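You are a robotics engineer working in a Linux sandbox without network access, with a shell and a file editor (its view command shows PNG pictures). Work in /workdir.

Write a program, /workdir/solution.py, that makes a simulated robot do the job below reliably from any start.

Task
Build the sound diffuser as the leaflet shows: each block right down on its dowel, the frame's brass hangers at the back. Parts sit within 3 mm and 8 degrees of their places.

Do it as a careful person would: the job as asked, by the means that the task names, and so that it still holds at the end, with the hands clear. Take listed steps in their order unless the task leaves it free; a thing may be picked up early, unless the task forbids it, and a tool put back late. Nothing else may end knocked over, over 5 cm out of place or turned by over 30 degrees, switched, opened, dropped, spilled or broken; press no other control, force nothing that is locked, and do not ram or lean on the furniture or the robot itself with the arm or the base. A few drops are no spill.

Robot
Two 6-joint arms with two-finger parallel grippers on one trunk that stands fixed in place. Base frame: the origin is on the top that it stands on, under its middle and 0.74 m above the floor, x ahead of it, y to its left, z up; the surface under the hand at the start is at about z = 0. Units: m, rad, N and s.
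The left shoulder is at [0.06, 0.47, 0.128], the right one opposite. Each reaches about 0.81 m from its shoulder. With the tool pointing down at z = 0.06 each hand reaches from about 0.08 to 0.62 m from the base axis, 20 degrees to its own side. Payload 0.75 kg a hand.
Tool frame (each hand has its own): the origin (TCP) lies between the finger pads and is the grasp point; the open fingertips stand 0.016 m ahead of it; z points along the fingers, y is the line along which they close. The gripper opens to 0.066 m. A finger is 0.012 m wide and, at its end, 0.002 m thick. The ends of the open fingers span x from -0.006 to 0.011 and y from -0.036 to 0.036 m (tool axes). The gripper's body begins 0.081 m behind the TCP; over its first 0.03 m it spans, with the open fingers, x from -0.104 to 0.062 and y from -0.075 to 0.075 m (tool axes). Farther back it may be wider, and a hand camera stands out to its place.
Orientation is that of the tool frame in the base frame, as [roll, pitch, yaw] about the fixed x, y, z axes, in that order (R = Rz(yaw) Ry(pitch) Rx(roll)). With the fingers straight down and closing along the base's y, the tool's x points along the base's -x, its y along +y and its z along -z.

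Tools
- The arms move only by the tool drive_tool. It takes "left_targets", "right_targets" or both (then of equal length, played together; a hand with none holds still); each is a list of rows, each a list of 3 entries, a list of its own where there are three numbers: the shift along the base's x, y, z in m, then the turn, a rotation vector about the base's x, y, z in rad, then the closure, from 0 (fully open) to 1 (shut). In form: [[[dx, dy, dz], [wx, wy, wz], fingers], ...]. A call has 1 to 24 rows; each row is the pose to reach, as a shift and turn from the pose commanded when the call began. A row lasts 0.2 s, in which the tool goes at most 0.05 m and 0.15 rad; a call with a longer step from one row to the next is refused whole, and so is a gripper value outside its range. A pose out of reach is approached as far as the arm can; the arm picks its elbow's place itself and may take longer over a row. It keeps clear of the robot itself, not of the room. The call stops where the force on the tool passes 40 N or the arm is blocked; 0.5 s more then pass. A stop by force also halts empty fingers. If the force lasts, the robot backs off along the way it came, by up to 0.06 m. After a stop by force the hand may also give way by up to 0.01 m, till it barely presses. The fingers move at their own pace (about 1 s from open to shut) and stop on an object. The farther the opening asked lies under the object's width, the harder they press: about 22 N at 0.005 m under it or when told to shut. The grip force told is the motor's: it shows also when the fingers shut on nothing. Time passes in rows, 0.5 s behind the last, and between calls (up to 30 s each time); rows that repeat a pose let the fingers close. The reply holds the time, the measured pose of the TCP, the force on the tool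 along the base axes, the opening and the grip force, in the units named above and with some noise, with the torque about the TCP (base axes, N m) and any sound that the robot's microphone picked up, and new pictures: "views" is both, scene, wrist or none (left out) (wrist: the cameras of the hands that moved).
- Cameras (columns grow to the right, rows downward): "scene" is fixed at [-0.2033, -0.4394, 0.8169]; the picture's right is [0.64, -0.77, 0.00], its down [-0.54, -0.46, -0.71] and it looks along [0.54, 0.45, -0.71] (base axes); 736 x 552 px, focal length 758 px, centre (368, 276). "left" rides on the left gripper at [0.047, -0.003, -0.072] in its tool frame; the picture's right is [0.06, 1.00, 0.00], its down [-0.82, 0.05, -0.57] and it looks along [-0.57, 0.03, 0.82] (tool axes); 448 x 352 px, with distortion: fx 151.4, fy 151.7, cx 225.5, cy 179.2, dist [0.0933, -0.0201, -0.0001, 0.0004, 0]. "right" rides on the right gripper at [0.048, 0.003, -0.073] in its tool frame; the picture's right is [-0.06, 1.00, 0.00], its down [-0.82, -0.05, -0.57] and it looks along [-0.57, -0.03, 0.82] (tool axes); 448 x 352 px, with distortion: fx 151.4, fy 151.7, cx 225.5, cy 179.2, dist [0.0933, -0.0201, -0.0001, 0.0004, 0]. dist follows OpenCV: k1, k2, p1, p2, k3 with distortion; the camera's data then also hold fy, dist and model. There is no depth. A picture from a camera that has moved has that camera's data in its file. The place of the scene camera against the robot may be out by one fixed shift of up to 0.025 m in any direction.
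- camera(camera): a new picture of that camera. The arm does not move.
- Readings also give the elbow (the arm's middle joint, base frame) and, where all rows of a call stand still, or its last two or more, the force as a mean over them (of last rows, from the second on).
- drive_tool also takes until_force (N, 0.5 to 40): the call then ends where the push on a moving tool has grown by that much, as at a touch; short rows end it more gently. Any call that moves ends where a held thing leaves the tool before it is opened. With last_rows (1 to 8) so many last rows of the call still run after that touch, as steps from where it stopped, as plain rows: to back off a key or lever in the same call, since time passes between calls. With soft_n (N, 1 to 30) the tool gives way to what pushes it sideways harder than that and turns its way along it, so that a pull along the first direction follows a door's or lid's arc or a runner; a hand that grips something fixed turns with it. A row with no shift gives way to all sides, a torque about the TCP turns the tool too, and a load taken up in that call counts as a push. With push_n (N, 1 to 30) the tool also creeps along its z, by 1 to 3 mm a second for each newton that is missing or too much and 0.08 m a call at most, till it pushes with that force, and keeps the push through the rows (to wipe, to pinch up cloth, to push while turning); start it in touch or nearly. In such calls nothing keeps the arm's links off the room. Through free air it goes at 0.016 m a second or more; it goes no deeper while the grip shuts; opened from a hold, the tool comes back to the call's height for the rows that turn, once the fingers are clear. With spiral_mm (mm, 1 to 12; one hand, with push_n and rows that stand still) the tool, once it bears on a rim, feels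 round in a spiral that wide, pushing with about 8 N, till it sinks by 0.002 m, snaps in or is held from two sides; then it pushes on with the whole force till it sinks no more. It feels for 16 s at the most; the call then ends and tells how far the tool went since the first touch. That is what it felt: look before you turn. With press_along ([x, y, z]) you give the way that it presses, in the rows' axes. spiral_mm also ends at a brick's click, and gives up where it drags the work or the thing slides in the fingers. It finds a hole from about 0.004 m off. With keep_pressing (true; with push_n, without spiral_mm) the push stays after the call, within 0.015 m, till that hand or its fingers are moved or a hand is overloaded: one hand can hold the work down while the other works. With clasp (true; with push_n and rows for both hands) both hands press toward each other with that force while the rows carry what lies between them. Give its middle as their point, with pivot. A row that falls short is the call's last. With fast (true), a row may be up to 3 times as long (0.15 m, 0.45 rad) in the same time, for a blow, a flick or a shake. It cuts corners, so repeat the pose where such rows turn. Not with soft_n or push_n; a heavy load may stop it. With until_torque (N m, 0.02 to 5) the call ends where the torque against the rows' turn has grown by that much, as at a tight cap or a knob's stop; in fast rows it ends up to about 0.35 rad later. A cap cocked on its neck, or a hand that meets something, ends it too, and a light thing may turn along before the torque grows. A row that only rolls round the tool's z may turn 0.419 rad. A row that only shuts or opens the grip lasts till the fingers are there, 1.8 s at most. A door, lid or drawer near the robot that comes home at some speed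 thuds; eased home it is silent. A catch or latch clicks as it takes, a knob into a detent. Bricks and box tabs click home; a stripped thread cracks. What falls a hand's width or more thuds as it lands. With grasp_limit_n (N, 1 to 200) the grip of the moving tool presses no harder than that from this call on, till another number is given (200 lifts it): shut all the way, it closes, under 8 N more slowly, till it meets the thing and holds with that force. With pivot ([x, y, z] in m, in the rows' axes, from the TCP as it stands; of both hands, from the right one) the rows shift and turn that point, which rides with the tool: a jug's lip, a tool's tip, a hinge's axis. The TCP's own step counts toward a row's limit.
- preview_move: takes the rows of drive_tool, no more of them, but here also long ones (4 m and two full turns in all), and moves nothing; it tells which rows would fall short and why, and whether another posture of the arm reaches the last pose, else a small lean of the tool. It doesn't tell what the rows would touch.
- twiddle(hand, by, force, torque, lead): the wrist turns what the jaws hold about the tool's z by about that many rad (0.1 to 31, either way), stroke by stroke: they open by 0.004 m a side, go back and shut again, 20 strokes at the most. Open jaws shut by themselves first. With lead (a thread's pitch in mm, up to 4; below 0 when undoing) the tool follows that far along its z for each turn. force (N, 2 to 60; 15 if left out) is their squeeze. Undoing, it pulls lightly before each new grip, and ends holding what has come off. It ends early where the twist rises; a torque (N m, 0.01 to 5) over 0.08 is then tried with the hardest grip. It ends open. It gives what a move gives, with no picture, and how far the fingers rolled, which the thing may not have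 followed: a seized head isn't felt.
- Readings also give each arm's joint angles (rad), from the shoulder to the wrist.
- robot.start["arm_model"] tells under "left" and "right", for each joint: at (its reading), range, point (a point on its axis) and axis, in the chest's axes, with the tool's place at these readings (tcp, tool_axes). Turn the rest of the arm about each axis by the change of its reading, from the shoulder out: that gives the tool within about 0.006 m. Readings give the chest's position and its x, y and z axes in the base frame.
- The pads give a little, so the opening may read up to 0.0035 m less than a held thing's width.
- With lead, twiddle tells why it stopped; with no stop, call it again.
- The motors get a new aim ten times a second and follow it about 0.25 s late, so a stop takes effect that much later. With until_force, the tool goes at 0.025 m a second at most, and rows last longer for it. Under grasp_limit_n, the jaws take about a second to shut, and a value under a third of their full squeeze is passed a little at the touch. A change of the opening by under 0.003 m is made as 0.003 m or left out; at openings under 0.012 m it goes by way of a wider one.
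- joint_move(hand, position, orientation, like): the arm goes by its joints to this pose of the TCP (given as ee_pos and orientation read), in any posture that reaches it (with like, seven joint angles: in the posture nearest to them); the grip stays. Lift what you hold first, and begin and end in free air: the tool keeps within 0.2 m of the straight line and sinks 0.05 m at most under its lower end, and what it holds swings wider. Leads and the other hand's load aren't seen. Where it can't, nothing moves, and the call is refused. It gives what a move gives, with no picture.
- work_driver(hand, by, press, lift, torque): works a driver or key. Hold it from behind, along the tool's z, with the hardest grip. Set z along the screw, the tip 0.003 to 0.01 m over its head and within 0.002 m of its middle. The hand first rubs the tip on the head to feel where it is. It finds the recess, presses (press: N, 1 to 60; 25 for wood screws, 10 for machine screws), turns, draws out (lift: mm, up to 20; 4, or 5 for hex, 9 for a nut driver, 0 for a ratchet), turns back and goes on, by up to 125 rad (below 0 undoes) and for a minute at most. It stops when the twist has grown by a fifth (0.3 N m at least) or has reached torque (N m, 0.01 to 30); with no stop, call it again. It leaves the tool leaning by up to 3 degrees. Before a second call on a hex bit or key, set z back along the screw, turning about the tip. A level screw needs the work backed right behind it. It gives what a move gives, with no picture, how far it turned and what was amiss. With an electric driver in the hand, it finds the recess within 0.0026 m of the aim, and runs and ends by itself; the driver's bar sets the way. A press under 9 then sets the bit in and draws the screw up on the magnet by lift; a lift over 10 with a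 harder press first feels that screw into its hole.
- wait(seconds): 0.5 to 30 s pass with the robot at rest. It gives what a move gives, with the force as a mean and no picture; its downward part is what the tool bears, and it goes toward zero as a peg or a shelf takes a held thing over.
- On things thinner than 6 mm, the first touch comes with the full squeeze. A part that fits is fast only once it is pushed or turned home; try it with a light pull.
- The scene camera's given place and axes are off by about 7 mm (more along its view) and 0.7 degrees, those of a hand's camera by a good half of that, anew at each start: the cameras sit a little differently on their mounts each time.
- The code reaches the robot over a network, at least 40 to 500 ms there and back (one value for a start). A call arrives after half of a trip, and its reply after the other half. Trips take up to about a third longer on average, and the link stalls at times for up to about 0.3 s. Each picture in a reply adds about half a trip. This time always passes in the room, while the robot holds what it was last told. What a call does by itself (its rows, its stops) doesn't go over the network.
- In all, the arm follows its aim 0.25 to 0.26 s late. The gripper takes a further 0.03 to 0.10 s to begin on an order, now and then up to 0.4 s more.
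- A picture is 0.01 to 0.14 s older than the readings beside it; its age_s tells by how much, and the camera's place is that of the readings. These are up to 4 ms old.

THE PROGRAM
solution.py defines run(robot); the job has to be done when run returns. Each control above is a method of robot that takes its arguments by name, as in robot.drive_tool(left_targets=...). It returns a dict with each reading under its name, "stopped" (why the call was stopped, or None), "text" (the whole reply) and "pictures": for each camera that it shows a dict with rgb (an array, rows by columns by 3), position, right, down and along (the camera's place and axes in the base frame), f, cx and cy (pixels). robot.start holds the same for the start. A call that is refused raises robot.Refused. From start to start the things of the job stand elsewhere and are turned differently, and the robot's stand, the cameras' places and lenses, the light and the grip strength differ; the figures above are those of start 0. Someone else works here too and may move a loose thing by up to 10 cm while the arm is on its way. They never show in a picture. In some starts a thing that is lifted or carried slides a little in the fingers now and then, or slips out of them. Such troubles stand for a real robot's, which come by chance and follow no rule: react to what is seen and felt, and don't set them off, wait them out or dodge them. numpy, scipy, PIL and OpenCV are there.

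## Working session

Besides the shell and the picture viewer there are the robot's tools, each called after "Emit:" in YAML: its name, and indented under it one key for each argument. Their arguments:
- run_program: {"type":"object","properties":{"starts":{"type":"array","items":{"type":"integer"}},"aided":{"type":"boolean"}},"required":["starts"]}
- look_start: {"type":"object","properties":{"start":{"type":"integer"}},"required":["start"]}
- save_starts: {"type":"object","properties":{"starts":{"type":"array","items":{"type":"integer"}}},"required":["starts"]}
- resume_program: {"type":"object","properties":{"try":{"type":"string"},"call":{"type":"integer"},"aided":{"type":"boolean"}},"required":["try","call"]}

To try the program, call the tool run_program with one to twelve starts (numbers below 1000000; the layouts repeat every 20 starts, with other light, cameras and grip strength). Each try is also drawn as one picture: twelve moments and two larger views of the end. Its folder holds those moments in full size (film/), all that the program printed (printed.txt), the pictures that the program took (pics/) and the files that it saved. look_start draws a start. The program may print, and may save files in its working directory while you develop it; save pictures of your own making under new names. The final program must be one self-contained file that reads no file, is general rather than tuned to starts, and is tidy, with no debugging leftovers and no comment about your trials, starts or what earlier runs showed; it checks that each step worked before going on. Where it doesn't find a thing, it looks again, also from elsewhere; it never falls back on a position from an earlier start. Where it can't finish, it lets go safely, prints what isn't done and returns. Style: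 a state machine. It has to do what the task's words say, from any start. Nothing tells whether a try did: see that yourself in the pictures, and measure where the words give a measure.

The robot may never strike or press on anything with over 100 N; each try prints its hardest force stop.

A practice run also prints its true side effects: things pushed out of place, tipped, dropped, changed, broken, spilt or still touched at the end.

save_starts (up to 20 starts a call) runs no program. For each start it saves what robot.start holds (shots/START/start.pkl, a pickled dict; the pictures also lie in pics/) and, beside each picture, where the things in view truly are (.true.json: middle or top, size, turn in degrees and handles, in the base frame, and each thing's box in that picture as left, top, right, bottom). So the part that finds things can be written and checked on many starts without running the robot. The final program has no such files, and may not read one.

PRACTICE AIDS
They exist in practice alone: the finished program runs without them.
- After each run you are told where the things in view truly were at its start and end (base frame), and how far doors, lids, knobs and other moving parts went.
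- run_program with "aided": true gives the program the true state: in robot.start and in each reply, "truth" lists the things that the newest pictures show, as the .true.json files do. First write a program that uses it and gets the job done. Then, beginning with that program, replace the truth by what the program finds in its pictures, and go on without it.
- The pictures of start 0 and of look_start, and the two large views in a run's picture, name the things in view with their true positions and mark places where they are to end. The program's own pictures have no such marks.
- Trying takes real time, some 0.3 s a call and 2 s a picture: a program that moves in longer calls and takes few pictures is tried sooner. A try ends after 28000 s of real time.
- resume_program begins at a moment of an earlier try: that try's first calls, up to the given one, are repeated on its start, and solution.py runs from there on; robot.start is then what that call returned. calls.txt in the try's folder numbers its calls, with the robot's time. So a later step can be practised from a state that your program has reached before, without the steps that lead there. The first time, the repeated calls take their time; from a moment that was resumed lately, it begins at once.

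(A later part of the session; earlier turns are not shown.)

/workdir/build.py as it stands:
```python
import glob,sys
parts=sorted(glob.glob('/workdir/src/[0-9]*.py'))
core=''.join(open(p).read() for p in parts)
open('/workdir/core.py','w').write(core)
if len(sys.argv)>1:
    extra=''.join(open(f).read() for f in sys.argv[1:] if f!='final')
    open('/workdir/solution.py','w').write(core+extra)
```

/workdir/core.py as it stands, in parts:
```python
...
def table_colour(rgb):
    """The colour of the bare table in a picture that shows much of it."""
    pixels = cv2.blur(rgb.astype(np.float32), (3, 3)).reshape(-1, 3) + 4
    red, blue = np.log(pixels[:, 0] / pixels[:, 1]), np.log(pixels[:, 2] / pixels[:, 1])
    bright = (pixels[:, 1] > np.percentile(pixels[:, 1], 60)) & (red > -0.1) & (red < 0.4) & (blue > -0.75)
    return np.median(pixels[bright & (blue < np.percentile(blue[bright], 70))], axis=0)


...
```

View /workdir/v/m.png

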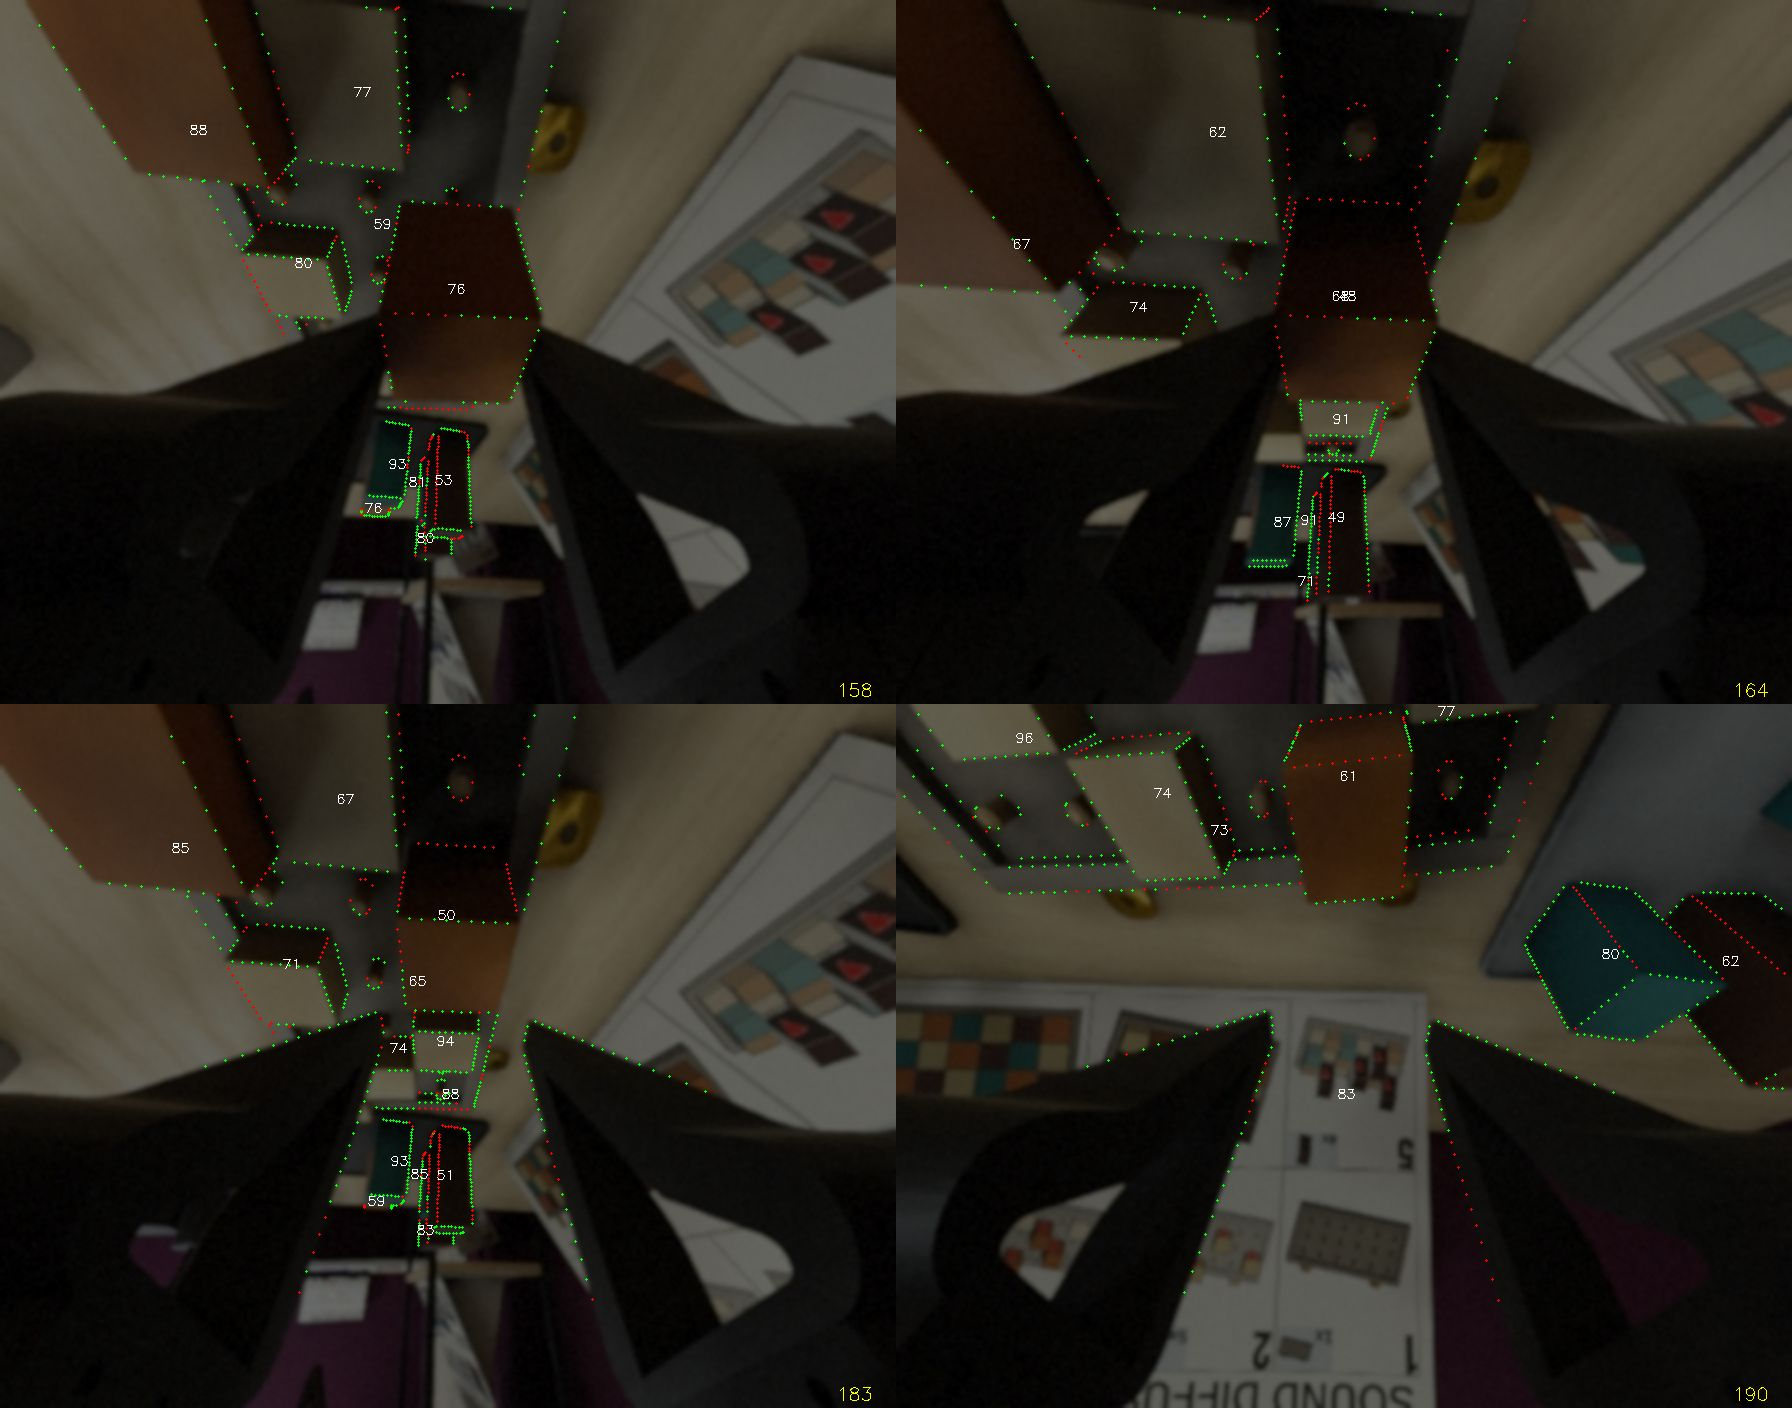

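```bash
cd /workdir && python3 build.py && cat > n1.py <<'EOF'
import glob,cv2,numpy as np,os
from core import *
from PIL import Image
rows=[]
for d in sorted(glob.glob('runs/0[3-5]*')):
    for side in ('left','right'):
        fs=sorted(glob.glob(d+'/pics/*_%s.png'%side))
        if len(fs)<3: continue
        rgb=np.array(Image.open(fs[1]).convert('RGB'))
        t=table_colour(rgb)
        g=rgb.astype(np.float32); m=cv2.GaussianBlur(g,(0,0),1.5); r=g-cv2.GaussianBlur(g,(0,0),1.0)
        v=m.mean(2); gx=np.hypot(cv2.Sobel(v,-1,1,0),cv2.Sobel(v,-1,0,1))/8
        out=[]
        for lo,hi in ((3,12),(12,25),(25,50),(50,100),(100,200)):
            k=(v>lo)&(v<=hi)&(gx<0.6)
            out.append(np.median(abs(r[k]))*1.48 if k.sum()>300 else np.nan)
        rows.append((t[1],os.path.basename(d),side,t.round(),np.round(out,2)))
rows.sort(key=lambda r:r[0])
print(len(rows))
for r in rows[:22]+rows[22:-10:12]+rows[-10:]: print(*r[1:])
EOF
python3 n1.py
```

```text
258
052_start6003 left [66. 61. 47.] [0.52 0.58 0.57 0.54  nan]
053_start6003 left [67. 61. 47.] [0.52 0.57 0.58 0.54  nan]
039_start5016 left [124. 108.  84.] [0.96 0.97 1.01 1.11 1.06]
040_start5016 left [124. 108.  84.] [0.96 0.97 1.01 1.11 1.06]
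041_start5016 left [124. 108.  84.] [0.96 0.97 1.02 1.12 1.07]
035_start2029 left [134. 108.  82.] [1.08 1.09 1.12 1.2  1.13]
037_start31586 left [126. 113.  90.] [0.58 0.59 0.62 0.78 0.68]
031_start50 left [133. 117.  97.] [0.57 0.58 0.61 0.83 0.69]
035_start2016 left [134. 119. 100.] [0.94 0.92 0.95 1.12 1.01]
039_start5013 left [132. 119.  96.] [0.55 0.54 0.57 0.63 0.64]
037_start31570 left [136. 127. 109.] [1.09 1.09 1.11 1.28 1.21]
031_start56 left [145. 130. 106.] [0.96 1.   1.03 1.14 1.11]
051_start83213 left [143. 130. 111.] [1.14 1.15 1.15 1.2  1.21]
047_start36 left [146. 131. 111.] [0.82 0.81 0.83 0.93 0.91]
038_start5001 left [149. 132. 107.] [0.79 0.79 0.82 0.96 0.89]
052_start6009 left [150. 133. 109.] [1.12 1.14 1.17 1.34 1.29]
051_start82106 right [149. 133. 108.] [0.57 0.58 0.6  0.82 0.78]
047_start82106 right [150. 134. 108.] [0.6  0.59 0.59 0.85 0.76]
042_start70410 left [151. 134. 108.] [0.81 0.85 0.85 1.06 1.07]
036_start2100 right [150. 135. 109.] [1.69 1.71 1.73 1.86 1.8 ]
051_start82106 left [148. 135. 109.] [1.82 1.75 1.81 1.83 1.82]
045_start82106 left [150. 135. 109.] [1.76 1.74 1.75 1.85 1.81]
048_start82106 left [148. 135. 110.] [1.81 1.75 1.79 1.83 1.83]
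043_start70410 right [161. 140. 110.] [1.6  1.56 1.57 2.   1.66]
031_start47 left [157. 145. 122.] [1.11 1.11 1.15 1.33 1.24]
032_start1001 left [167. 148. 122.] [1.32 1.28 1.31 1.44 1.43]
038_start5008 right [167. 150. 120.] [1.33 1.32 1.32 1.52 1.46]
052_start6006 right [166. 152. 122.] [0.82 0.82 0.82 0.9  0.97]
052_start6007 right [175. 155. 125.] [1.85 1.86 1.88 1.96 1.98]
038_start5007 left [185. 158. 124.] [1.77 1.62 1.63 1.75 1.73]
047_start34 left [183. 159. 126.] [0.79 0.8  0.8  0.84 0.95]
035_start2015 left [183. 162. 132.] [0.62 0.62 0.63 0.72 0.81]
045_start81411 right [181. 164. 135.] [1.   1.02 1.06 1.2  1.11]
034_start12 right [186. 166. 131.] [1.44 1.42 1.41 1.46 1.58]
042_start71018 right [191. 168. 132.] [0.54 0.56 0.57 0.8  0.81]
037_start31506 left [185. 170. 144.] [ nan 1.72 1.74 1.79 1.85]
051_start83417 right [189. 174. 146.] [1.86 1.85 1.87 1.9  1.95]
035_start2019 right [195. 179. 153.] [1.12 1.09 1.1  1.15 1.4 ]
052_start6005 left [194. 183. 153.] [1.49 1.47 1.49 1.63 1.75]
037_start31613 right [204. 188. 160.] [0.68 0.69 0.69 0.69 0.98]
042_start71109 right [212. 192. 159.] [1.25 1.29 1.28 1.3  1.56]
052_start6000 right [213. 197. 165.] [1.68 1.62 1.63 1.91 2.04]
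037_start31442 right [215. 200. 166.] [1.17 1.19 1.16 1.18 1.65]
042_start70613 right [216. 200. 167.] [1.01 1.02 0.99 0.98 1.33]
045_start81002 right [229. 200. 162.] [1.47 1.48 1.51 1.52 1.65]
038_start5004 right [227. 201. 169.] [1.7  1.72 1.73 1.76 1.87]
036_start2107 right [224. 202. 159.] [0.95 0.92 0.95 0.95 1.22]
052_start6003 right [226. 205. 165.] [1.19 1.16 1.15 1.17 1.32]
035_start2025 left [237. 206. 163.] [0.91 0.94 0.89 0.99 1.29]
045_start81515 left [222. 209. 171.] [ nan 1.06 1.02 1.08 1.17]
053_start6003 right [238. 215. 173.] [1.18 1.18 1.16 1.21 1.32]
```

```bash
cd /workdir && sed -n 520,610p runs/053_start6003/log.txt | cut -c1-200; cat rp.py; cat src/50_search.py
```

```text
   192 WATCH cam [-0.4 0.6 -0.1|-0.1 -0.0 -0.0] fr [ 0. -0.] 72 F67 x60 l78 S45 l100 S84 S95 g95 
   193 t580 l at [374 178 146] err [0.4 -0.3 0.8|0.1 0.0 -0.2] F [ 3.7 -3.1  0.6] op 49.4
   193 WATCH cam [-1.0 -0.1 -0.3|0.1 -0.0 -0.2] fr [ 0. -0.] 78 F74 x68 *m61 l86 S79 S95 S80 g87 
   194 t583 l at [281 190 239] err [0.1 0.1 -1.4|-0.0 0.1 -0.1] F [ 0.4  0.5 -2. ] op 49.4
   194 WATCH cam [0.1 -1.3 0.4|0.1 -0.1 0.1] fr [0.  0.1] 77 F70 x70 S80 M59 S100 l83 m81 S82 l73 m89 x53 S80 l77 S94 g84 x33 
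   EXAMINE medium [348. 172.  44.]
   195 t588 l at [398 176 147] err [0.1 -0.3 0.6|-0.0 -0.3 0.1] F [-3.4  3.2 -0.8] op 49.4
   195 WATCH cam [-0.5 0.3 0.0|-0.0 -0.0 0.1] fr [ 0. -0.] 73 F66 x61 l80 S47 l100 S91 S95 g95 
   196 t592 l at [374 179 146] err [0.4 0.6 0.6|-0.1 0.0 -0.2] F [ 3.1 -4.  -0.1] op 49.4
   196 WATCH cam [-1.0 -0.4 0.2|0.0 -0.0 -0.2] fr [ 0. -0.] 76 F72 x67 *m65 l85 S77 S95 S77 g87 
   197 t594 l at [401 331 239] err [0.1 0.6 -0.7|-0.1 0.0 0.2] F [ 0.3 -0.5 -3.9] op 49.4
   197 WATCH cam [0.7 -0.5 1.8|-0.1 -0.1 0.1] fr [-0.   0.1] 73 F66 x62 l78 S86 l95 m92 S84 x60 S83 g83 
   EXAMINE medium [347. 174.  52.]
   198 t600 l at [396 179 153] err [-0.2 0.8 0.1|0.1 0.2 -0.1] F [-3.2  3.   0.1] op 49.4
   198 WATCH cam [-0.6 -0.2 -0.4|0.0 -0.1 -0.0] fr [ 0. -0.] 73 F67 x54 l80 S52 l100 S87 S95 g94 
   199 t604 l at [373 178 146] err [-0.0 -0.0 0.1|-0.1 -0.1 -0.0] F [ 3.8 -4.1  0.7] op 49.4
   199 WATCH cam [-1.1 -0.3 -0.1|0.1 -0.0 -0.1] fr [ 0. -0.] 76 F72 x67 *m66 l86 S64 S97 S79 g85 
   200 t607 l at [280 331 239] err [-1.2 0.2 -0.5|0.0 0.1 -0.2] F [ 1.6 -0.8  0.3] op 49.4
   200 WATCH cam [0.6 -1.0 1.5|0.0 -0.1 0.1] fr [0. 0.] 74 F63 x73 l89 S90 M92 S90 l74 x87 m84 S83 S73 S89 g89 
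   EXAMINE medium [351. 177.  45.]
   201 t612 l at [401 181 146] err [0.2 0.1 0.2|0.3 0.3 0.1] F [-4.2  3.3 -0.4] op 49.4
   201 WATCH cam [-0.6 0.1 -0.2|-0.1 -0.1 -0.1] fr [ 0. -0.] 76 F70 x65 l81 S58 l100 S85 S95 g92 
   202 t616 l at [374 179 146] err [0.7 -0.0 0.5|0.1 -0.1 -0.1] F [ 2.5 -3.   1. ] op 49.4
   202 WATCH cam [-1.0 -0.4 -0.2|0.1 -0.0 -0.1] fr [ 0.  -0.1] 78 F74 x70 *m69 l87 S66 l100 S97 S81 g84 
   203 t620 l at [141 191 239] err [0.6 0.2 -0.4|0.2 -0.1 0.3] F [ 1.6 -4.7  0.6] op 49.4
   203 WATCH cam [-0.4 -1.3 -0.0|0.3 -0.2 0.0] fr [ 0. -0.] 60 F48 l82 S73 M78 S92 m93 S63 m79 g91 l37 
   EXAMINE medium [312. 176.  81.]
   204 t625 l at [361 180 183] err [-0.6 -0.8 0.6|-0.0 -0.3 -0.2] F [-3.3  3.2 -1.5] op 49.4
   204 WATCH cam [-0.1 -0.5 0.5|-0.0 0.0 0.1] fr [0. 0.] 80 F69 x59 l81 S82 M76 S95 l99 x50 S95 S95 l78 S83 g90 x44 
   205 t629 l at [370 178 149] err [0.0 0.1 0.1|-0.3 0.2 0.1] F [ 4.  -4.4  0.6] op 49.4
   205 WATCH cam [-1.0 -0.1 -0.0|-0.0 -0.1 -0.2] fr [ 0.  -0.1] 77 F73 x66 *m45 l86 S67 l100 S97 S80 g86 
   EXAMINE medium [285. 186. 102.]
   206 t631 l at [335 189 204] err [-0.1 -0.5 -0.4|0.0 0.0 -0.2] F [-2.1  2.4 -1.6] op 49.4
   206 WATCH cam [0.8 -0.5 -0.2|0.0 -0.0 0.1] fr [0. 0.] 76 F64 x51 l78 S81 M83 S97 l95 x55 m97 S92 x64 S76 l83 S96 g88 
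   207 t634 l at [141 331 240] err [0.8 0.0 -0.0|-0.1 0.0 0.1] F [ 2.3 -2.   1. ] op 49.4
   207 WATCH cam [-0.4 -1.1 0.7|0.2 -0.1 0.0] fr [ 0.1 -0. ] 81 F78 x98 l93 S86 l72 m100 x67 S84 g90 l37 
   208 t638 l at [270 421 249] err [0.2 0.8 -0.9|0.1 -0.0 0.0] F [-2.9  0.  -1.4] op 49.4
   209 t641 r at [340 -71 240] err [-0.4 -0.8 0.2|0.1 0.1 -0.0] F [-4.1 -6.4 -3.4] op 45.2
   209 WATCH cam [-0.7 0.9 -0.2|-0.1 -0.2 -0.0] fr [ 0. -0.] 74 F69 l100 S52 x93 M91 S86 x86 S85 l98 m93 S77 l82 m93 S86 g94 
   EXAMINE medium [ 322. -175.   86.]
   210 t646 r at [ 370 -176  184] err [0.1 0.8 -0.7|0.1 0.2 -0.1] F [4.7 4.7 1. ] op 45.2
   210 WATCH cam [0.3 -0.8 0.4|0.0 0.1 0.0] fr [0. 0.] 84 F90 x94 x67 S73 l94 m100 S46 l95 m96 S86 g89 
   211 t649 r at [265 -24 239] err [-0.2 0.4 -0.4|0.1 -0.2 -0.2] F [-2.8 -7.3 -3.6] op 45.2
   211 WATCH cam [0.7 0.9 -0.0|-0.1 0.1 0.0] fr [-0. -0.] 75 F68 x67 l96 S63 x91 M89 S82 x88 S71 m99 S81 l83 m98 S97 g84 
   EXAMINE medium [ 305. -168.   85.]
   212 t654 r at [ 352 -170  184] err [-0.2 -0.1 -0.1|0.1 0.4 0.1] F [4.3 4.3 1.3] op 45.2
   212 WATCH cam [-0.6 -1.0 -0.3|0.1 -0.2 0.0] fr [0. 0.] 85 F89 x92 x78 S81 l99 m100 S57 l95 m95 S93 g91 
   213 t657 r at [ 271 -420  250] err [1.0 0.2 0.3|0.1 -0.1 0.1] F [2.1 1.2 1. ] op 45.2
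   214 t660 l at [400 470 239] err [-0.1 0.2 -0.4|0.1 -0.2 -0.1] F [-3.5 -0.1 -1.4] op 49.4
   214 WATCH cam [0.6 1.2 1.6|-0.5 -0.1 0.0] fr [ 0. -0.] 75 F74 x71 l91 S76 l76 m100 x76 g85 
   215 t663 l at [280 470 240] err [0.2 0.5 0.4|-0.0 -0.0 -0.2] F [3.8 0.7 1.3] op 49.4
   215 WATCH cam [0.3 -0.1 1.3|-0.0 0.1 0.0] fr [ 0. -0.] 65 F58 x77 l88 S88 M92 l84 m97 x83 g81 S34 
   216 t666 l at [139 470 239] err [-1.0 -0.2 0.2|-0.1 0.1 -0.0] F [ 0.6 -0.9  1.4] op 49.4
   216 WATCH cam [0.5 -0.6 1.2|-0.0 -0.0 0.2] fr [ 0. -0.] 80 F74 x78 M83 S87 l95 m99 x97 g92 
   217 t672 r at [141   5 240] err [0.5 -0.3 -0.0|-0.3 -0.2 0.1] F [-0.9 -6.7 -2.9] op 45.2
   217 WATCH cam [1.0 -0.5 0.5|-0.0 0.1 0.1] fr [-0. -0.] 81 F82 M97 x95 S79 S53 l84 S81 g87 
   218 t675 r at [ 385 -105  240] err [0.9 0.2 0.5|-0.1 -0.1 -0.2] F [-3.5 -4.3 -1.3] op 45.2
   218 WATCH cam [-0.3 0.9 -0.2|-0.1 -0.1 -0.1] fr [-0. -0.] 83 F77 x88 x85 S91 l77 m95 S85 l100 m97 S94 g96 
   EXAMINE medium [ 326. -184.   90.]
   219 t680 r at [ 374 -186  189] err [0.5 -0.9 0.5|-0.1 -0.2 -0.2] F [4.3 5.  0.4] op 45.2
   219 WATCH cam [-0.6 -0.5 0.4|0.0 -0.1 0.0] fr [ 0. -0.] 83 F88 x85 x72 S75 l98 m100 S47 l95 m98 S78 g87 
   220 t682 r at [279 -91 239] err [-1.0 -0.8 -0.7|-0.2 0.2 0.0] F [-3.1 -5.2 -3. ] op 45.2
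   220 WATCH cam [0.5 0.7 -0.1|-0.1 -0.0 0.0] fr [-0. -0.] 70 F60 l99 S59 M80 S86 x92 S73 l93 m97 S71 l97 m98 S89 g91 
   EXAMINE medium [ 314. -183.   87.]
   221 t687 r at [ 362 -185  186] err [0.8 -0.4 0.4|0.1 0.1 0.1] F [4.6 4.9 1.6] op 45.2
   221 WATCH cam [-0.3 -0.8 0.1|0.1 -0.1 -0.0] fr [0. 0.] 87 F91 x83 x72 S76 l94 m100 S61 l92 m95 S95 g88 
   222 t690 r at [141 -91 241] err [1.1 -0.7 1.4|0.4 -0.3 -0.0] F [ 1.   2.8 -1.1] op 45.2
   222 WATCH cam [-0.1 0.6 0.3|-0.1 0.0 0.0] fr [0. 0.] 83 F87 M76 x98 l96 m93 l99 g97 
   223 t694 r at [ 400 -229  239] err [-0.1 1.2 -1.1|0.0 0.1 0.2] F [-4.5 -2.4 -2.4] op 45.2
   223 WATCH cam [0.1 -0.1 0.4|-0.0 -0.1 -0.0] fr [0. 0.] 81 F84 x94 x77 S65 l72 m77 l98 m100 g93 
   224 t698 r at [ 279 -230  240] err [-1.0 0.3 -0.1|-0.1 -0.0 -0.1] F [3.6 3.2 1. ] op 45.2
   224 WATCH cam [-0.0 0.5 0.2|-0.0 -0.1 -0.1] fr [ 0. -0.] 82 F87 x97 S71 l79 m81 S67 l98 m100 S90 g95 
   225 t702 r at [ 140 -230  241] err [0.4 -0.1 1.5|0.2 0.1 -0.1] F [1.5 3.3 1.6] op 45.2
   225 WATCH cam [0.7 0.3 0.3|0.0 0.1 -0.1] fr [-0. -0.] 83 F83 x98 S81 x83 l87 m92 m98 g89 
   226 t706 r at [ 400 -370  239] err [0.0 0.1 -0.6|-0.0 0.4 -0.0] F [-2.6 -0.9  0.1] op 45.2
   226 WATCH cam [0.4 -0.2 0.9|-0.1 -0.0 -0.1] fr [0. 0.] 0 x95 x89 l91 m95 l80 m98 g98 
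   EXAMINE medium [ 327. -246.   85.]
   227 t711 r at [ 374 -249  183] err [-0.4 -1.5 -0.4|0.1 -0.0 0.1] F [1.1 0.9 1.7] op 45.2
   227 WATCH cam [-0.2 0.1 -0.2|-0.0 -0.1 0.0] fr [ 0. -0.] 81 F80 x96 x82 l98 m98 l100 m100 g100 
   228 t713 r at [ 281 -369  240] err [0.7 0.6 0.5|-0.1 -0.3 0.1] F [4.4 1.9 1.9] op 45.2
   228 WATCH cam [0.3 0.3 0.8|-0.0 0.0 0.0] fr [0. 0.] 0 F78 x72 l89 m88 l91 m87 g86 
   EXAMINE medium [ 308. -244.   90.]
   229 t718 r at [ 356 -246  188] err [0.0 -0.7 -0.3|-0.1 -0.1 -0.0] F [-3.5 -1.7 -1.7] op 45.2
   229 WATCH cam [-0.2 -0.4 -0.2|-0.0 -0.1 -0.0] fr [ 0. -0.] 87 F87 x96 x79 l94 m100 l98 m100 g95 
   230 t722 r at [ 170 -429  271] err [0.3 0.8 1.0|0.1 -0.0 -0.0] F [1.  1.9 2.2] op 45.2
   230 WATCH cam [0.1 -0.7 0.5|0.1 -0.1 0.0] fr [-0.  0.] 0 F85 m97 l84 S64 g89 
   lost 1 frame [317.02 111.02  -0.72] -82.28775332599227 fixtures [array([524.65,  19.89, -22.5 ]), array([200., 770.,   0.]), array([ 200. , -650.1,    0. ])]
== choose call 230 t 722 real 993 cpu 214
   plan right medium [ 324. -247.    4.] -> (0, 5) lean 22 tip 27.0
== approach call 230 t 722 real 993 cpu 214
   231 t726 r at [ 322 -247  105] err [-0.7 -1.3 -1.4|-0.4 0.2 -0.2] F [ 0.9 -0.9  2.4] op 54.3
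# offline replay: rp.py RUN [checkpoint]  (logs and overlays go to v/)
import sys,pickle,os,glob
os.chdir('/workdir/v')
exec(open('/workdir/core.py').read()+open('/workdir/dev.py').read())
d='/workdir/runs/'+sys.argv[1]
calls=pickle.load(open(d+'/calls.pkl','rb'))
if len(sys.argv)>2:
    n=int(sys.argv[2].split('_')[1]); first=int(sorted(glob.glob(d+'/ck_*'))[0].split('ck_')[1].split('_')[0]) if 'arm_model' not in calls[0] else 0
    k=n-first; last=int(sys.argv[3])-first if len(sys.argv)>3 else 10**6
    tap=Tap(None,[calls[k][2] if k else calls[0]]+calls[k+1:last+1]); job=resume(tap,d+'/'+sys.argv[2]+'.pkl')
else:
    tap=Tap(None,calls); job=Dev(tap)
try: job.run()
except AttributeError as e: print('end',e) if 'NoneType' in str(e) and 'drive_tool' in str(e) else traceback.print_exc()


# ---------------------------------------------------------------- searching

def upright_poses(places, z, yaws):
    """A stack of upright poses: each of the places at each of the yaws."""
    poses = np.tile(np.array([upright(0, 0, z, yaw) for yaw in yaws]), (len(places), 1, 1))
    poses[:, :2, 3] = np.repeat(places, len(yaws), axis=0)
    return poses


def grid(middle, reach, step):
    offsets = np.arange(-reach, reach + step / 2, step)
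    return np.stack(np.meshgrid(offsets, offsets), -1).reshape(-1, 2) + middle[:2]


def ratings(thing, poses, picture, blur, others=()):
    """How well the picture's colours and edges agree with a thing at each of many poses (0 to 1)."""
    (points, directions, faces), (spots, normals, colours) = thing.marks()
    eye, result = picture.camera[:3, 3], np.zeros(len(poses))

    def shown(marks, pixels, inside):
        clear = cast(others, eye, marks.reshape(-1, 3))[0].reshape(inside.shape) > 1 if others else True
        return inside & clear & (picture.at(picture.covered, pixels) == 0)

    for first in range(0, len(poses), 2000):
        index = np.arange(first, min(first + 2000, len(poses)))
        axes, places = poses[index, :3, :3].transpose(0, 2, 1), poses[index, None, :3, 3]
        local_eye = (eye - places) @ poses[index, :3, :3]
        marks = spots @ axes + places
        pixels, inside = picture.project(marks)
        facing = np.maximum(0, (unit(local_eye - spots) * normals).sum(-1) - 0.1)
        weights = facing * shown(marks, pixels, inside)
        colour = (weights * picture.at(picture.colours, pixels, colours)).sum(1) / (
            0.8 * weights.sum(1) + 0.2 * facing.sum(1) + 1e-6)
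        good = colour > 0.5
        marks = points @ axes[good] + places[good]
        pixels, inside, across = picture.across(marks, directions @ axes[good])
        facing = (((local_eye[good] - points)[:, :, None] * faces).sum(-1) > 0).any(-1)
        weights = facing & shown(marks, pixels, inside)
        edge = (weights * picture.strength(pixels, across, blur)).sum(1) / (
            0.7 * weights.sum(1) + 0.3 * facing.sum(1) + 1e-6)
        result[index[good]] = colour[good] * edge
    return result


def polished(thing, start, picture, others, steps):
    """Climbs from a pose to the best rated one near it, by ever smaller random steps."""
    random, rating = np.random.default_rng(0), 0.0
    for scale, blur in ((1.0, 1.8), (0.7, 1.5), (0.4, 1.1), (0.2, 1.0)):
        moves = np.r_[np.zeros((1, 6)), random.normal(size=(200, 6)) @ steps * scale]
        poses = np.tile(start, (len(moves), 1, 1))
        poses[:, :3, :3] = Rotation.from_rotvec(moves[:, 3:]).as_matrix() @ start[:3, :3]
        poses[:, :3, 3] += moves[:, :3]
        rated = ratings(thing, poses, picture, blur, others)
        start, rating = poses[rated.argmax()], rated.max()
    return start, rating


def on_dowels(start, picture):
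    """Moves a pose of the bare frame till its dowels lie on the small light spots near them."""
    feet = np.array([cell_place(cell) + UP * 0.011 for cell in CELLS])
    firmness = np.diag(1 / spread(0.02, 0.06))
    for reach in (9, 9, 7, 5, 4, 3):
        points = carry(start, feet)
        pixels, inside = picture.project(points)
        offsets = picture.spots() - pixels[:, None]
        offsets = offsets[np.arange(len(feet)), length(offsets).argmin(1)]
        weights = inside * np.exp(-(length(offsets) / reach) ** 2)
        slopes = np.stack([picture.project(carry(nudged(start, step * 1e-5), feet))[0] - pixels
                           for step in np.eye(6)], -1) * 1e5
        start = nudged(start, np.linalg.lstsq(np.r_[(slopes * weights[:, None, None]).reshape(-1, 6), firmness],
                                              np.r_[(offsets * weights[:, None]).ravel(), np.zeros(6)], rcond=None)[0])
    return start


def best_poses(poses, rated, count, spacing, least):
    """The best rated poses that lie apart from each other."""
    rated, best = rated.copy(), []
    while len(best) < count and len(rated) and rated.max() > least:
        best.append(poses[rated.argmax()])
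        rated[length(poses[:, :3, 3] - best[-1][:3, 3]) < spacing] = 0
    return best


def find_fingers(model, arm, pictures):
    """Finds where the camera sits on the hand from the outline of the open fingers. They have inner edges too,
    so the outline is told by the light beside it, and in more than one picture. The first is the present one."""
    points, directions = finger_lines(arm)
    outwards = np.repeat([-2.5, 2.5], len(points) // 2)[:, None]
    sideways, deep = np.arange(-0.009, 0.0091, 0.001), np.arange(-0.021, 0.0211, 0.0015)
    shifts = np.array(list(itertools.product(sideways, sideways, deep))) @ arm.mount[:3, :3].T
    rated = np.zeros(len(shifts))
    for picture in pictures:
        picture.camera = arm.camera
        pixels, _, normals = picture.across(points - (shifts @ arm.pose[:3, :3].T)[:, None], directions)
        outside, inside = (picture.at(picture.light, pixels + sign * outwards * normals) for sign in (1, -1))
        rated += (picture.strength(pixels, normals, 1.8) + outside - inside).mean(1)
    arm.mount = nudged(arm.mount, np.r_[shifts[rated.argmax()], 0, 0, 0])
    model.confirm(arm, pictures[0], arm, 1.5)


def frame_sightings(frame, picture, middle, reach, yaws, others):
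    """The poses near the given place at which the picture may show the frame, the best first."""
    poses = upright_poses(grid(middle, reach, 0.006), 0, yaws)
    starts = best_poses(poses, ratings(frame, poses, picture, 2.5, others), 5, 0.02, 0.05)
    steps = np.diag(spread((0.004, 0.004, 0.009), 0.04))
    found = [polished(frame, start, picture, others, steps) for start in starts]
    found = [seen for seen, rating in sorted(found, key=lambda item: -item[1])[:3] if rating > 0.25]
    return found if frame.seated else found + [on_dowels(seen, picture) for seen in found]


def hanger_votes(frame, picture):
    """How much brass the picture shows behind the frame's +y side and behind its -y side."""
    patch = np.array(list(itertools.product(np.arange(0.055, 0.095, 0.002), np.arange(0.074, 0.1, 0.002), [0.003])))
    votes = []
    for side in (1, -1):
        pixels, inside = picture.project(carry(frame.pose, np.r_[patch * (1, side, 1), patch * (-1, side, 1)]))
        votes.append((picture.at(picture.brass, pixels) * inside).mean())
    return np.array(votes)


def find_leaflet(model, picture):
    """Finds the foot of the leaflet, which leans on its stand behind the frame, and enters it as an obstacle."""
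    xs = np.arange(0.115, 0.4, 0.004) + model.frame.place[0]
    ys = np.arange(-0.4, 0.4, 0.01) + model.frame.place[1]
    pixels, inside = picture.project(np.stack([*np.meshgrid(xs, ys), np.zeros((len(ys), len(xs)))], -1))
    white = cv2.blur(picture.at(picture.paper, pixels) * inside, (5, 1)) > 0.55
    feet = np.c_[xs[white.argmax(1)], ys][white.any(1)]
    best = feet[:0]
    for a, b in itertools.combinations(feet[::3], 2):
        slope = (b[0] - a[0]) / (b[1] - a[1])
        near = feet[abs(feet[:, 0] - a[0] - slope * (feet[:, 1] - a[1])) < 0.008]
        best = near if len(near) > len(best) and abs(slope) < 0.5 else best
    if len(best) >= 12:
        line, middle = np.polyfit(best[:, 1], best[:, 0], 1), (best[0, 1] + best[-1, 1]) / 2
        half = max(0.21, 0.42 - (best[-1, 1] - best[0, 1]) / 2)
        foot = upright(np.polyval(line, middle), middle, 0, -np.arctan(line[0])) @ pose(turn((0, 30 * DEG, 0)))
        model.fixtures.append(Fixture(foot @ pose(None, (0.045, 0, 0)), box(0.05, half, 0, 0.3)))
    return len(best) >= 12


def overlapping(block, at, others):
    """Whether a block at this pose would stand in another thing."""
    points = carry(at, np.array([(x, y, block.length * z) for x in (-0.014, 0, 0.014) for y in (-0.014, 0, 0.014)
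                                 for z in (0.2, 0.5, 0.8)]))
    return any(distance(points, other.pose, other.boxes) < 0 for other in others)


def standing_sightings(kind, picture, middle, reach, others):
    """The poses near the given place at which the picture may show an upright block, with ratings."""
    block, places = Block(kind), grid(middle, reach, 0.005)
    tops = np.c_[places, np.full(len(places), TRAY_Z + block.length)]
    pixels, keep = picture.project(tops)
    keep &= (picture.at(picture.colours, pixels, kind) > 0.5) & (picture.at(picture.covered, pixels) == 0)
    keep &= cast(others, picture.camera[:3, 3], tops)[0] > 1
    poses = upright_poses(places[keep], TRAY_Z, np.arange(6) * 15 * DEG)
    starts = best_poses(poses, ratings(block, poses, picture, 1.8, others), 8, 0.02, 0.2)
    steps = np.diag(spread((0.003, 0.003, 0.002), (0, 0, 0.1)))
    return [(*polished(block, start, picture, others, steps), kind) for start in starts]


def find_frame(model, arm, picture, yaws):
    """Looks for the frame round where it should be, or ahead of the camera. Gives whether it is found."""
    frame, saved, best = model.frame, model.saved(), (0.72, None)
    new = frame.local is None
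    middle = arm.camera[:3, 3] + (0.06, 0, 0) if new else frame.place
    others = [block for block in model.things[1:] if block.parent is not frame]
    for seen in frame_sightings(frame, picture, middle, 0.13, yaws, others):
        if new:
            model.put(frame, None, upright(*seen[:2, 3], 0, yaw_of(seen)), spread((0, 0, 2e-4), (1e-4, 1e-4, 0)))
        if new or arm.registered:
            model.loosen(frame, spread((0.1, 0.1, 0), (0, 0, 1)))
        model.sight(arm, frame, seen)
        best = max(best, (model.confirm(arm, picture, frame, 2.5), model.saved()), key=lambda item: item[0])
        model.restore(saved)
        model.aim(arm, picture)
    if best[1]:
        model.restore(best[1])
        arm.registered = True
    return best[1] is not None


def find_near(model, arm, picture, thing, leeway):
    """Looks for a thing that has shifted a little; the leeway is in its parent's axes. Gives whether it has found
    a pose that fits plainly better than the present one."""
    saved, before = model.saved(), model.support(arm, picture, thing)
    others = [other for other in model.things if other not in thing.parts]
    axes = np.eye(3) if thing.parent is None else thing.parent.pose[:3, :3]
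    seen = polished(thing, thing.pose, picture, others, thing.steps(leeway) @ np.kron(np.eye(2), axes.T))[0]
    model.loosen(thing, 2 * leeway)
    model.sight(arm, thing, seen)
    found = model.confirm(arm, picture, thing, 2.5) > SURE and model.support(arm, picture, thing) > 1.1 * before + 1.5
    if not found:
        model.restore(saved)
    return found


def find_standing(model, arm, picture, middle, reach):
    """Looks for the lost blocks as upright ones, the plainest first. Gives the blocks that it found."""
    found = []
    for least in (0.6, 0.45, 0.35):
        model.aim(arm, picture)
        kinds = {block.kind for block in model.lost}
        others = model.things + model.fixtures
        sightings = [each for kind in kinds for each in standing_sightings(kind, picture, middle, reach, others)]
        for seen, rating, kind in sorted(sightings, key=lambda item: -item[1]):
            block = next((block for block in model.lost if block.kind == kind), None)
            if rating < least or block is None or overlapping(block, seen, model.things + model.fixtures):
                continue
            saved = model.saved()
            model.put(block, None, upright(*seen[:2, 3], TRAY_Z, yaw_of(seen)),
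                      spread((0.03, 0.03, 0.0015), (0.002, 0.002, 0.1)))
            model.sight(arm, block, seen)
            if model.confirm(arm, picture, block, 2.0) > 0.68:
                found.append(block)
            else:
                model.restore(saved)
    return found


def flat_turns():
    """The rotations of a block that stands or lies flat."""
    return ([turn(UP * yaw * DEG) for yaw in range(0, 90, 15)]
            + [turn(UP * yaw * DEG) @ turn((0, np.pi / 2, 0)) for yaw in range(0, 180, 12)])


def tilted_turns():
    """The rotations of a block that leans on something."""
    return [turn(UP * yaw) @ turn((0, tilt * DEG, 0)) @ turn(UP * (roll * DEG - yaw * (tilt < 30)))
            for tilt, count in ((18, 6), (36, 12), (54, 16), (72, 18), (90, 18))
            for yaw in np.arange(count) * 2 * np.pi / count for roll in (0, 22.5, 45, 67.5)
            if tilt < 90 or roll and yaw < np.pi]


def resting_poses(block, room, middle, reach):
    """Poses of a block that has come to rest near a place: flat ones all over, tilted ones near other things."""
    step, rim = 0.005, 12
    count = round(reach / step) + rim
    places = grid(middle, count * step, step).reshape(2 * count + 1, -1, 2)
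    relief = np.maximum(room.heights(places.reshape(-1, 2)), TRAY_Z / 2).reshape(places.shape[:2])
    near = np.ones((2 * round(block.length / 2 / step) + 5,) * 2)
    uneven = cv2.dilate(relief, near) - cv2.erode(relief, near) > 0.008
    rows, columns = np.mgrid[rim:len(places) - rim, rim:len(places) - rim].reshape(2, -1)
    core = np.array([HALF, HALF, block.length / 2]) - 0.004
    skin = lattice(*[(-half, half, round(half / 0.004) + 1) for half in core])
    skin, poses = skin[(abs(skin) > core - 1e-6).any(1)], []
    for rotations, keep in ((flat_turns(), slice(None)), (tilted_turns(), uneven[rows, columns])):
        row, column = rows[keep], columns[keep]
        for rotation in rotations:
            points = skin @ rotation.T
            x, y = np.round(points[:, :2] / step).astype(int).T
            z = (relief[row[:, None] + y, column[:, None] + x] - points[:, 2]).max(1, initial=0) + 0.004
            poses.append(np.tile(pose(rotation), (len(z), 1, 1)))
            poses[-1][:, :3, 3] = np.c_[places[row, column], z] - rotation[:, 2] * block.length / 2
    return np.concatenate(poses)


def fallen_sightings(model, picture, kind, middle, reach):
    """The poses near the given place at which the picture may show a block in any position, the best first."""
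    block, others, eye = Block(kind), model.things + model.fixtures, picture.camera[:3, 3]
    poses = resting_poses(block, Room(model), middle, reach)
    for share in (0.5, 0.15, 0.85):
        points = poses[:, :3, 3] + poses[:, :3, 2] * block.length * share
        pixels, keep = picture.project(points)
        keep &= picture.at(picture.colours, pixels, kind) > 0.5
        if share == 0.5:
            keep &= picture.at(picture.covered, pixels) == 0
            owners = cast(others, eye, points[keep])[1]
            keep[keep] = np.array([other.colour != kind for other in others] + [True])[owners]
        poses = poses[keep]
    poses = poses[np.argsort(-ratings(block, poses, picture, 2.2))[:3000]]
    rated, starts = ratings(block, poses, picture, 2.2, others), []
    for _ in range(10):
        if rated.max(initial=0) > 0.2:
            starts.append(poses[rated.argmax()])
            ends = [poses[:, :3, 3] + poses[:, :3, 2] * block.length * share for share in (0, 1)]
            rated[sum(length(end - end[rated.argmax()]) for end in ends) < 0.02] = 0
    found = []
    for seen in starts:
        for size in (1.0, 0.5):
            seen, rating = polished(block, seen, picture, others, size * np.diag(spread(0.003, 0.08)))
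        if not overlapping(block, seen, others):
            found.append((seen, rating))
    return sorted(found, key=lambda item: -item[1])


def suspects(model, picture, kind):
    """The places at which a picture from above may show a lost block of a kind, the likeliest first."""
    places = []
    for seen, rating in fallen_sightings(model, picture, kind, picture.camera[:3, 3] + (0.06, 0, 0), 0.15):
        place = carry(seen, UP * LENGTHS[kind] / 2)
        if rating > 0.4 and all(length(place - other) > 0.035 for other in places):
            places.append(place)
    return places[:3]


def find_fallen(model, arm, picture, block, place):
    """Looks afresh for a block in any position close to a place. Gives whether it is found."""
    before = model.saved()
    model.lose(block)
    saved, best = model.saved(), (0.68, None)
    model.aim(arm, picture)
    for seen, _ in fallen_sightings(model, picture, block.kind, place, 0.035)[:5]:
        model.put(block, None, seen, spread(0.005, 0.08))
        best = max(best, (model.confirm(arm, picture, block, 2.5), model.saved()), key=lambda item: item[0])
        model.restore(saved)
    model.restore(best[1] or before)
    return best[1] is not None


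def shows_hole(model, picture, end):
    """Whether the picture shows a hole in the end of a block at this pose; None if that end doesn't show."""
    eye, angles = picture.camera[:3, 3], np.arange(12) * np.pi / 6
    circle = np.c_[np.cos(angles), np.sin(angles), 0 * angles]
    middles = lattice((-0.002, 0.002, 3), (-0.002, 0.002, 3), (0, 0, 1))
    points = carry(end, middles[:, None] + np.r_[circle * 0.0015, circle * 0.0075]).reshape(-1, 3)
    pixels, shown = picture.project(points)
    shown &= (cast(model.things, eye, points)[0] > 0.99) & (picture.at(picture.covered, pixels) == 0)
    slant = unit(eye - end[:3, 3]) @ -end[:3, 2]
    if not shown.all() or slant * 2 * DOWEL_RADIUS * picture.focal[0] / length(eye - end[:3, 3]) < 3:
        return None
    light = picture.at(picture.rgb, pixels).sum(1).reshape(len(middles), 2, -1)
    return (light[:, 0].mean(1) < 0.75 * np.percentile(light[:, 1], 25, axis=1)).any()
```

Emit:
save_starts:
  starts: [100000,100001,100002,100003,100004,100005,100006,100007,100008,100009,100010,100011,100012,100013,100014,100015,100016,100017,100018,100019]

```text
shots/100000: start.pkl, pics/000_scene.true.json, pics/000_right.true.json, pics/000_left.true.json
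shots/100001: start.pkl, pics/000_scene.true.json, pics/000_right.true.json, pics/000_left.true.json
shots/100002: start.pkl, pics/000_scene.true.json, pics/000_right.true.json, pics/000_left.true.json
shots/100003: start.pkl, pics/000_scene.true.json, pics/000_right.true.json, pics/000_left.true.json
shots/100004: start.pkl, pics/000_scene.true.json, pics/000_right.true.json, pics/000_left.true.json
shots/100005: start.pkl, pics/000_scene.true.json, pics/000_right.true.json, pics/000_left.true.json
shots/100006: start.pkl, pics/000_scene.true.json, pics/000_right.true.json, pics/000_left.true.json
shots/100007: start.pkl, pics/000_scene.true.json, pics/000_right.true.json, pics/000_left.true.json
shots/100008: start.pkl, pics/000_scene.true.json, pics/000_right.true.json, pics/000_left.true.json
shots/100009: start.pkl, pics/000_scene.true.json, pics/000_right.true.json, pics/000_left.true.json
shots/100010: start.pkl, pics/000_scene.true.json, pics/000_right.true.json, pics/000_left.true.json
shots/100011: start.pkl, pics/000_scene.true.json, pics/000_right.true.json, pics/000_left.true.json
shots/100012: start.pkl, pics/000_scene.true.json, pics/000_right.true.json, pics/000_left.true.json
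shots/100013: start.pkl, pics/000_scene.true.json, pics/000_right.true.json, pics/000_left.true.json
shots/100014: start.pkl, pics/000_scene.true.json, pics/000_right.true.json, pics/000_left.true.json
shots/100015: start.pkl, pics/000_scene.true.json, pics/000_right.true.json, pics/000_left.true.json
shots/100016: start.pkl, pics/000_scene.true.json, pics/000_right.true.json, pics/000_left.true.json
shots/100017: start.pkl, pics/000_scene.true.json, pics/000_right.true.json, pics/000_left.true.json
shots/100018: start.pkl, pics/000_scene.true.json, pics/000_right.true.json, pics/000_left.true.json
shots/100019: start.pkl, pics/000_scene.true.json, pics/000_right.true.json, pics/000_left.true.json
```

```bash
cd /workdir && ls shots | wc -l && ls shots | head -50 | tr '\n' ' '; ls shots/100000 shots/100000/pics
```

```text
40
0 1 10 100000 100001 100002 100003 100004 100005 100006 100007 100008 100009 100010 100011 100012 100013 100014 100015 100016 100017 100018 100019 11 12 13 14 15 16 17 18 19 2 3 4 5 6 7 8 9 shots/100000:
pics
start.pkl

shots/100000/pics:
000_left.json
000_left.png
000_left.true.json
000_right.json
000_right.png
000_right.true.json
000_scene.json
000_scene.png
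000_scene.true.json
```

Emit:
save_starts:
  starts: [100020,100021,100022,100023,100024,100025,100026,100027,100028,100029,100030,100031,100032,100033,100034,100035,100036,100037,100038,100039]

```text
shots/100020: start.pkl, pics/000_scene.true.json, pics/000_right.true.json, pics/000_left.true.json
shots/100021: start.pkl, pics/000_scene.true.json, pics/000_right.true.json, pics/000_left.true.json
shots/100022: start.pkl, pics/000_scene.true.json, pics/000_right.true.json, pics/000_left.true.json
shots/100023: start.pkl, pics/000_scene.true.json, pics/000_right.true.json, pics/000_left.true.json
shots/100024: start.pkl, pics/000_scene.true.json, pics/000_right.true.json, pics/000_left.true.json
shots/100025: start.pkl, pics/000_scene.true.json, pics/000_right.true.json, pics/000_left.true.json
shots/100026: start.pkl, pics/000_scene.true.json, pics/000_right.true.json, pics/000_left.true.json
shots/100027: start.pkl, pics/000_scene.true.json, pics/000_right.true.json, pics/000_left.true.json
shots/100028: start.pkl, pics/000_scene.true.json, pics/000_right.true.json, pics/000_left.true.json
shots/100029: start.pkl, pics/000_scene.true.json, pics/000_right.true.json, pics/000_left.true.json
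shots/100030: start.pkl, pics/000_scene.true.json, pics/000_right.true.json, pics/000_left.true.json
shots/100031: start.pkl, pics/000_scene.true.json, pics/000_right.true.json, pics/000_left.true.json
shots/100032: start.pkl, pics/000_scene.true.json, pics/000_right.true.json, pics/000_left.true.json
shots/100033: start.pkl, pics/000_scene.true.json, pics/000_right.true.json, pics/000_left.true.json
shots/100034: start.pkl, pics/000_scene.true.json, pics/000_right.true.json, pics/000_left.true.json
shots/100035: start.pkl, pics/000_scene.true.json, pics/000_right.true.json, pics/000_left.true.json
shots/100036: start.pkl, pics/000_scene.true.json, pics/000_right.true.json, pics/000_left.true.json
shots/100037: start.pkl, pics/000_scene.true.json, pics/000_right.true.json, pics/000_left.true.json
shots/100038: start.pkl, pics/000_scene.true.json, pics/000_right.true.json, pics/000_left.true.json
shots/100039: start.pkl, pics/000_scene.true.json, pics/000_right.true.json, pics/000_left.true.json
```

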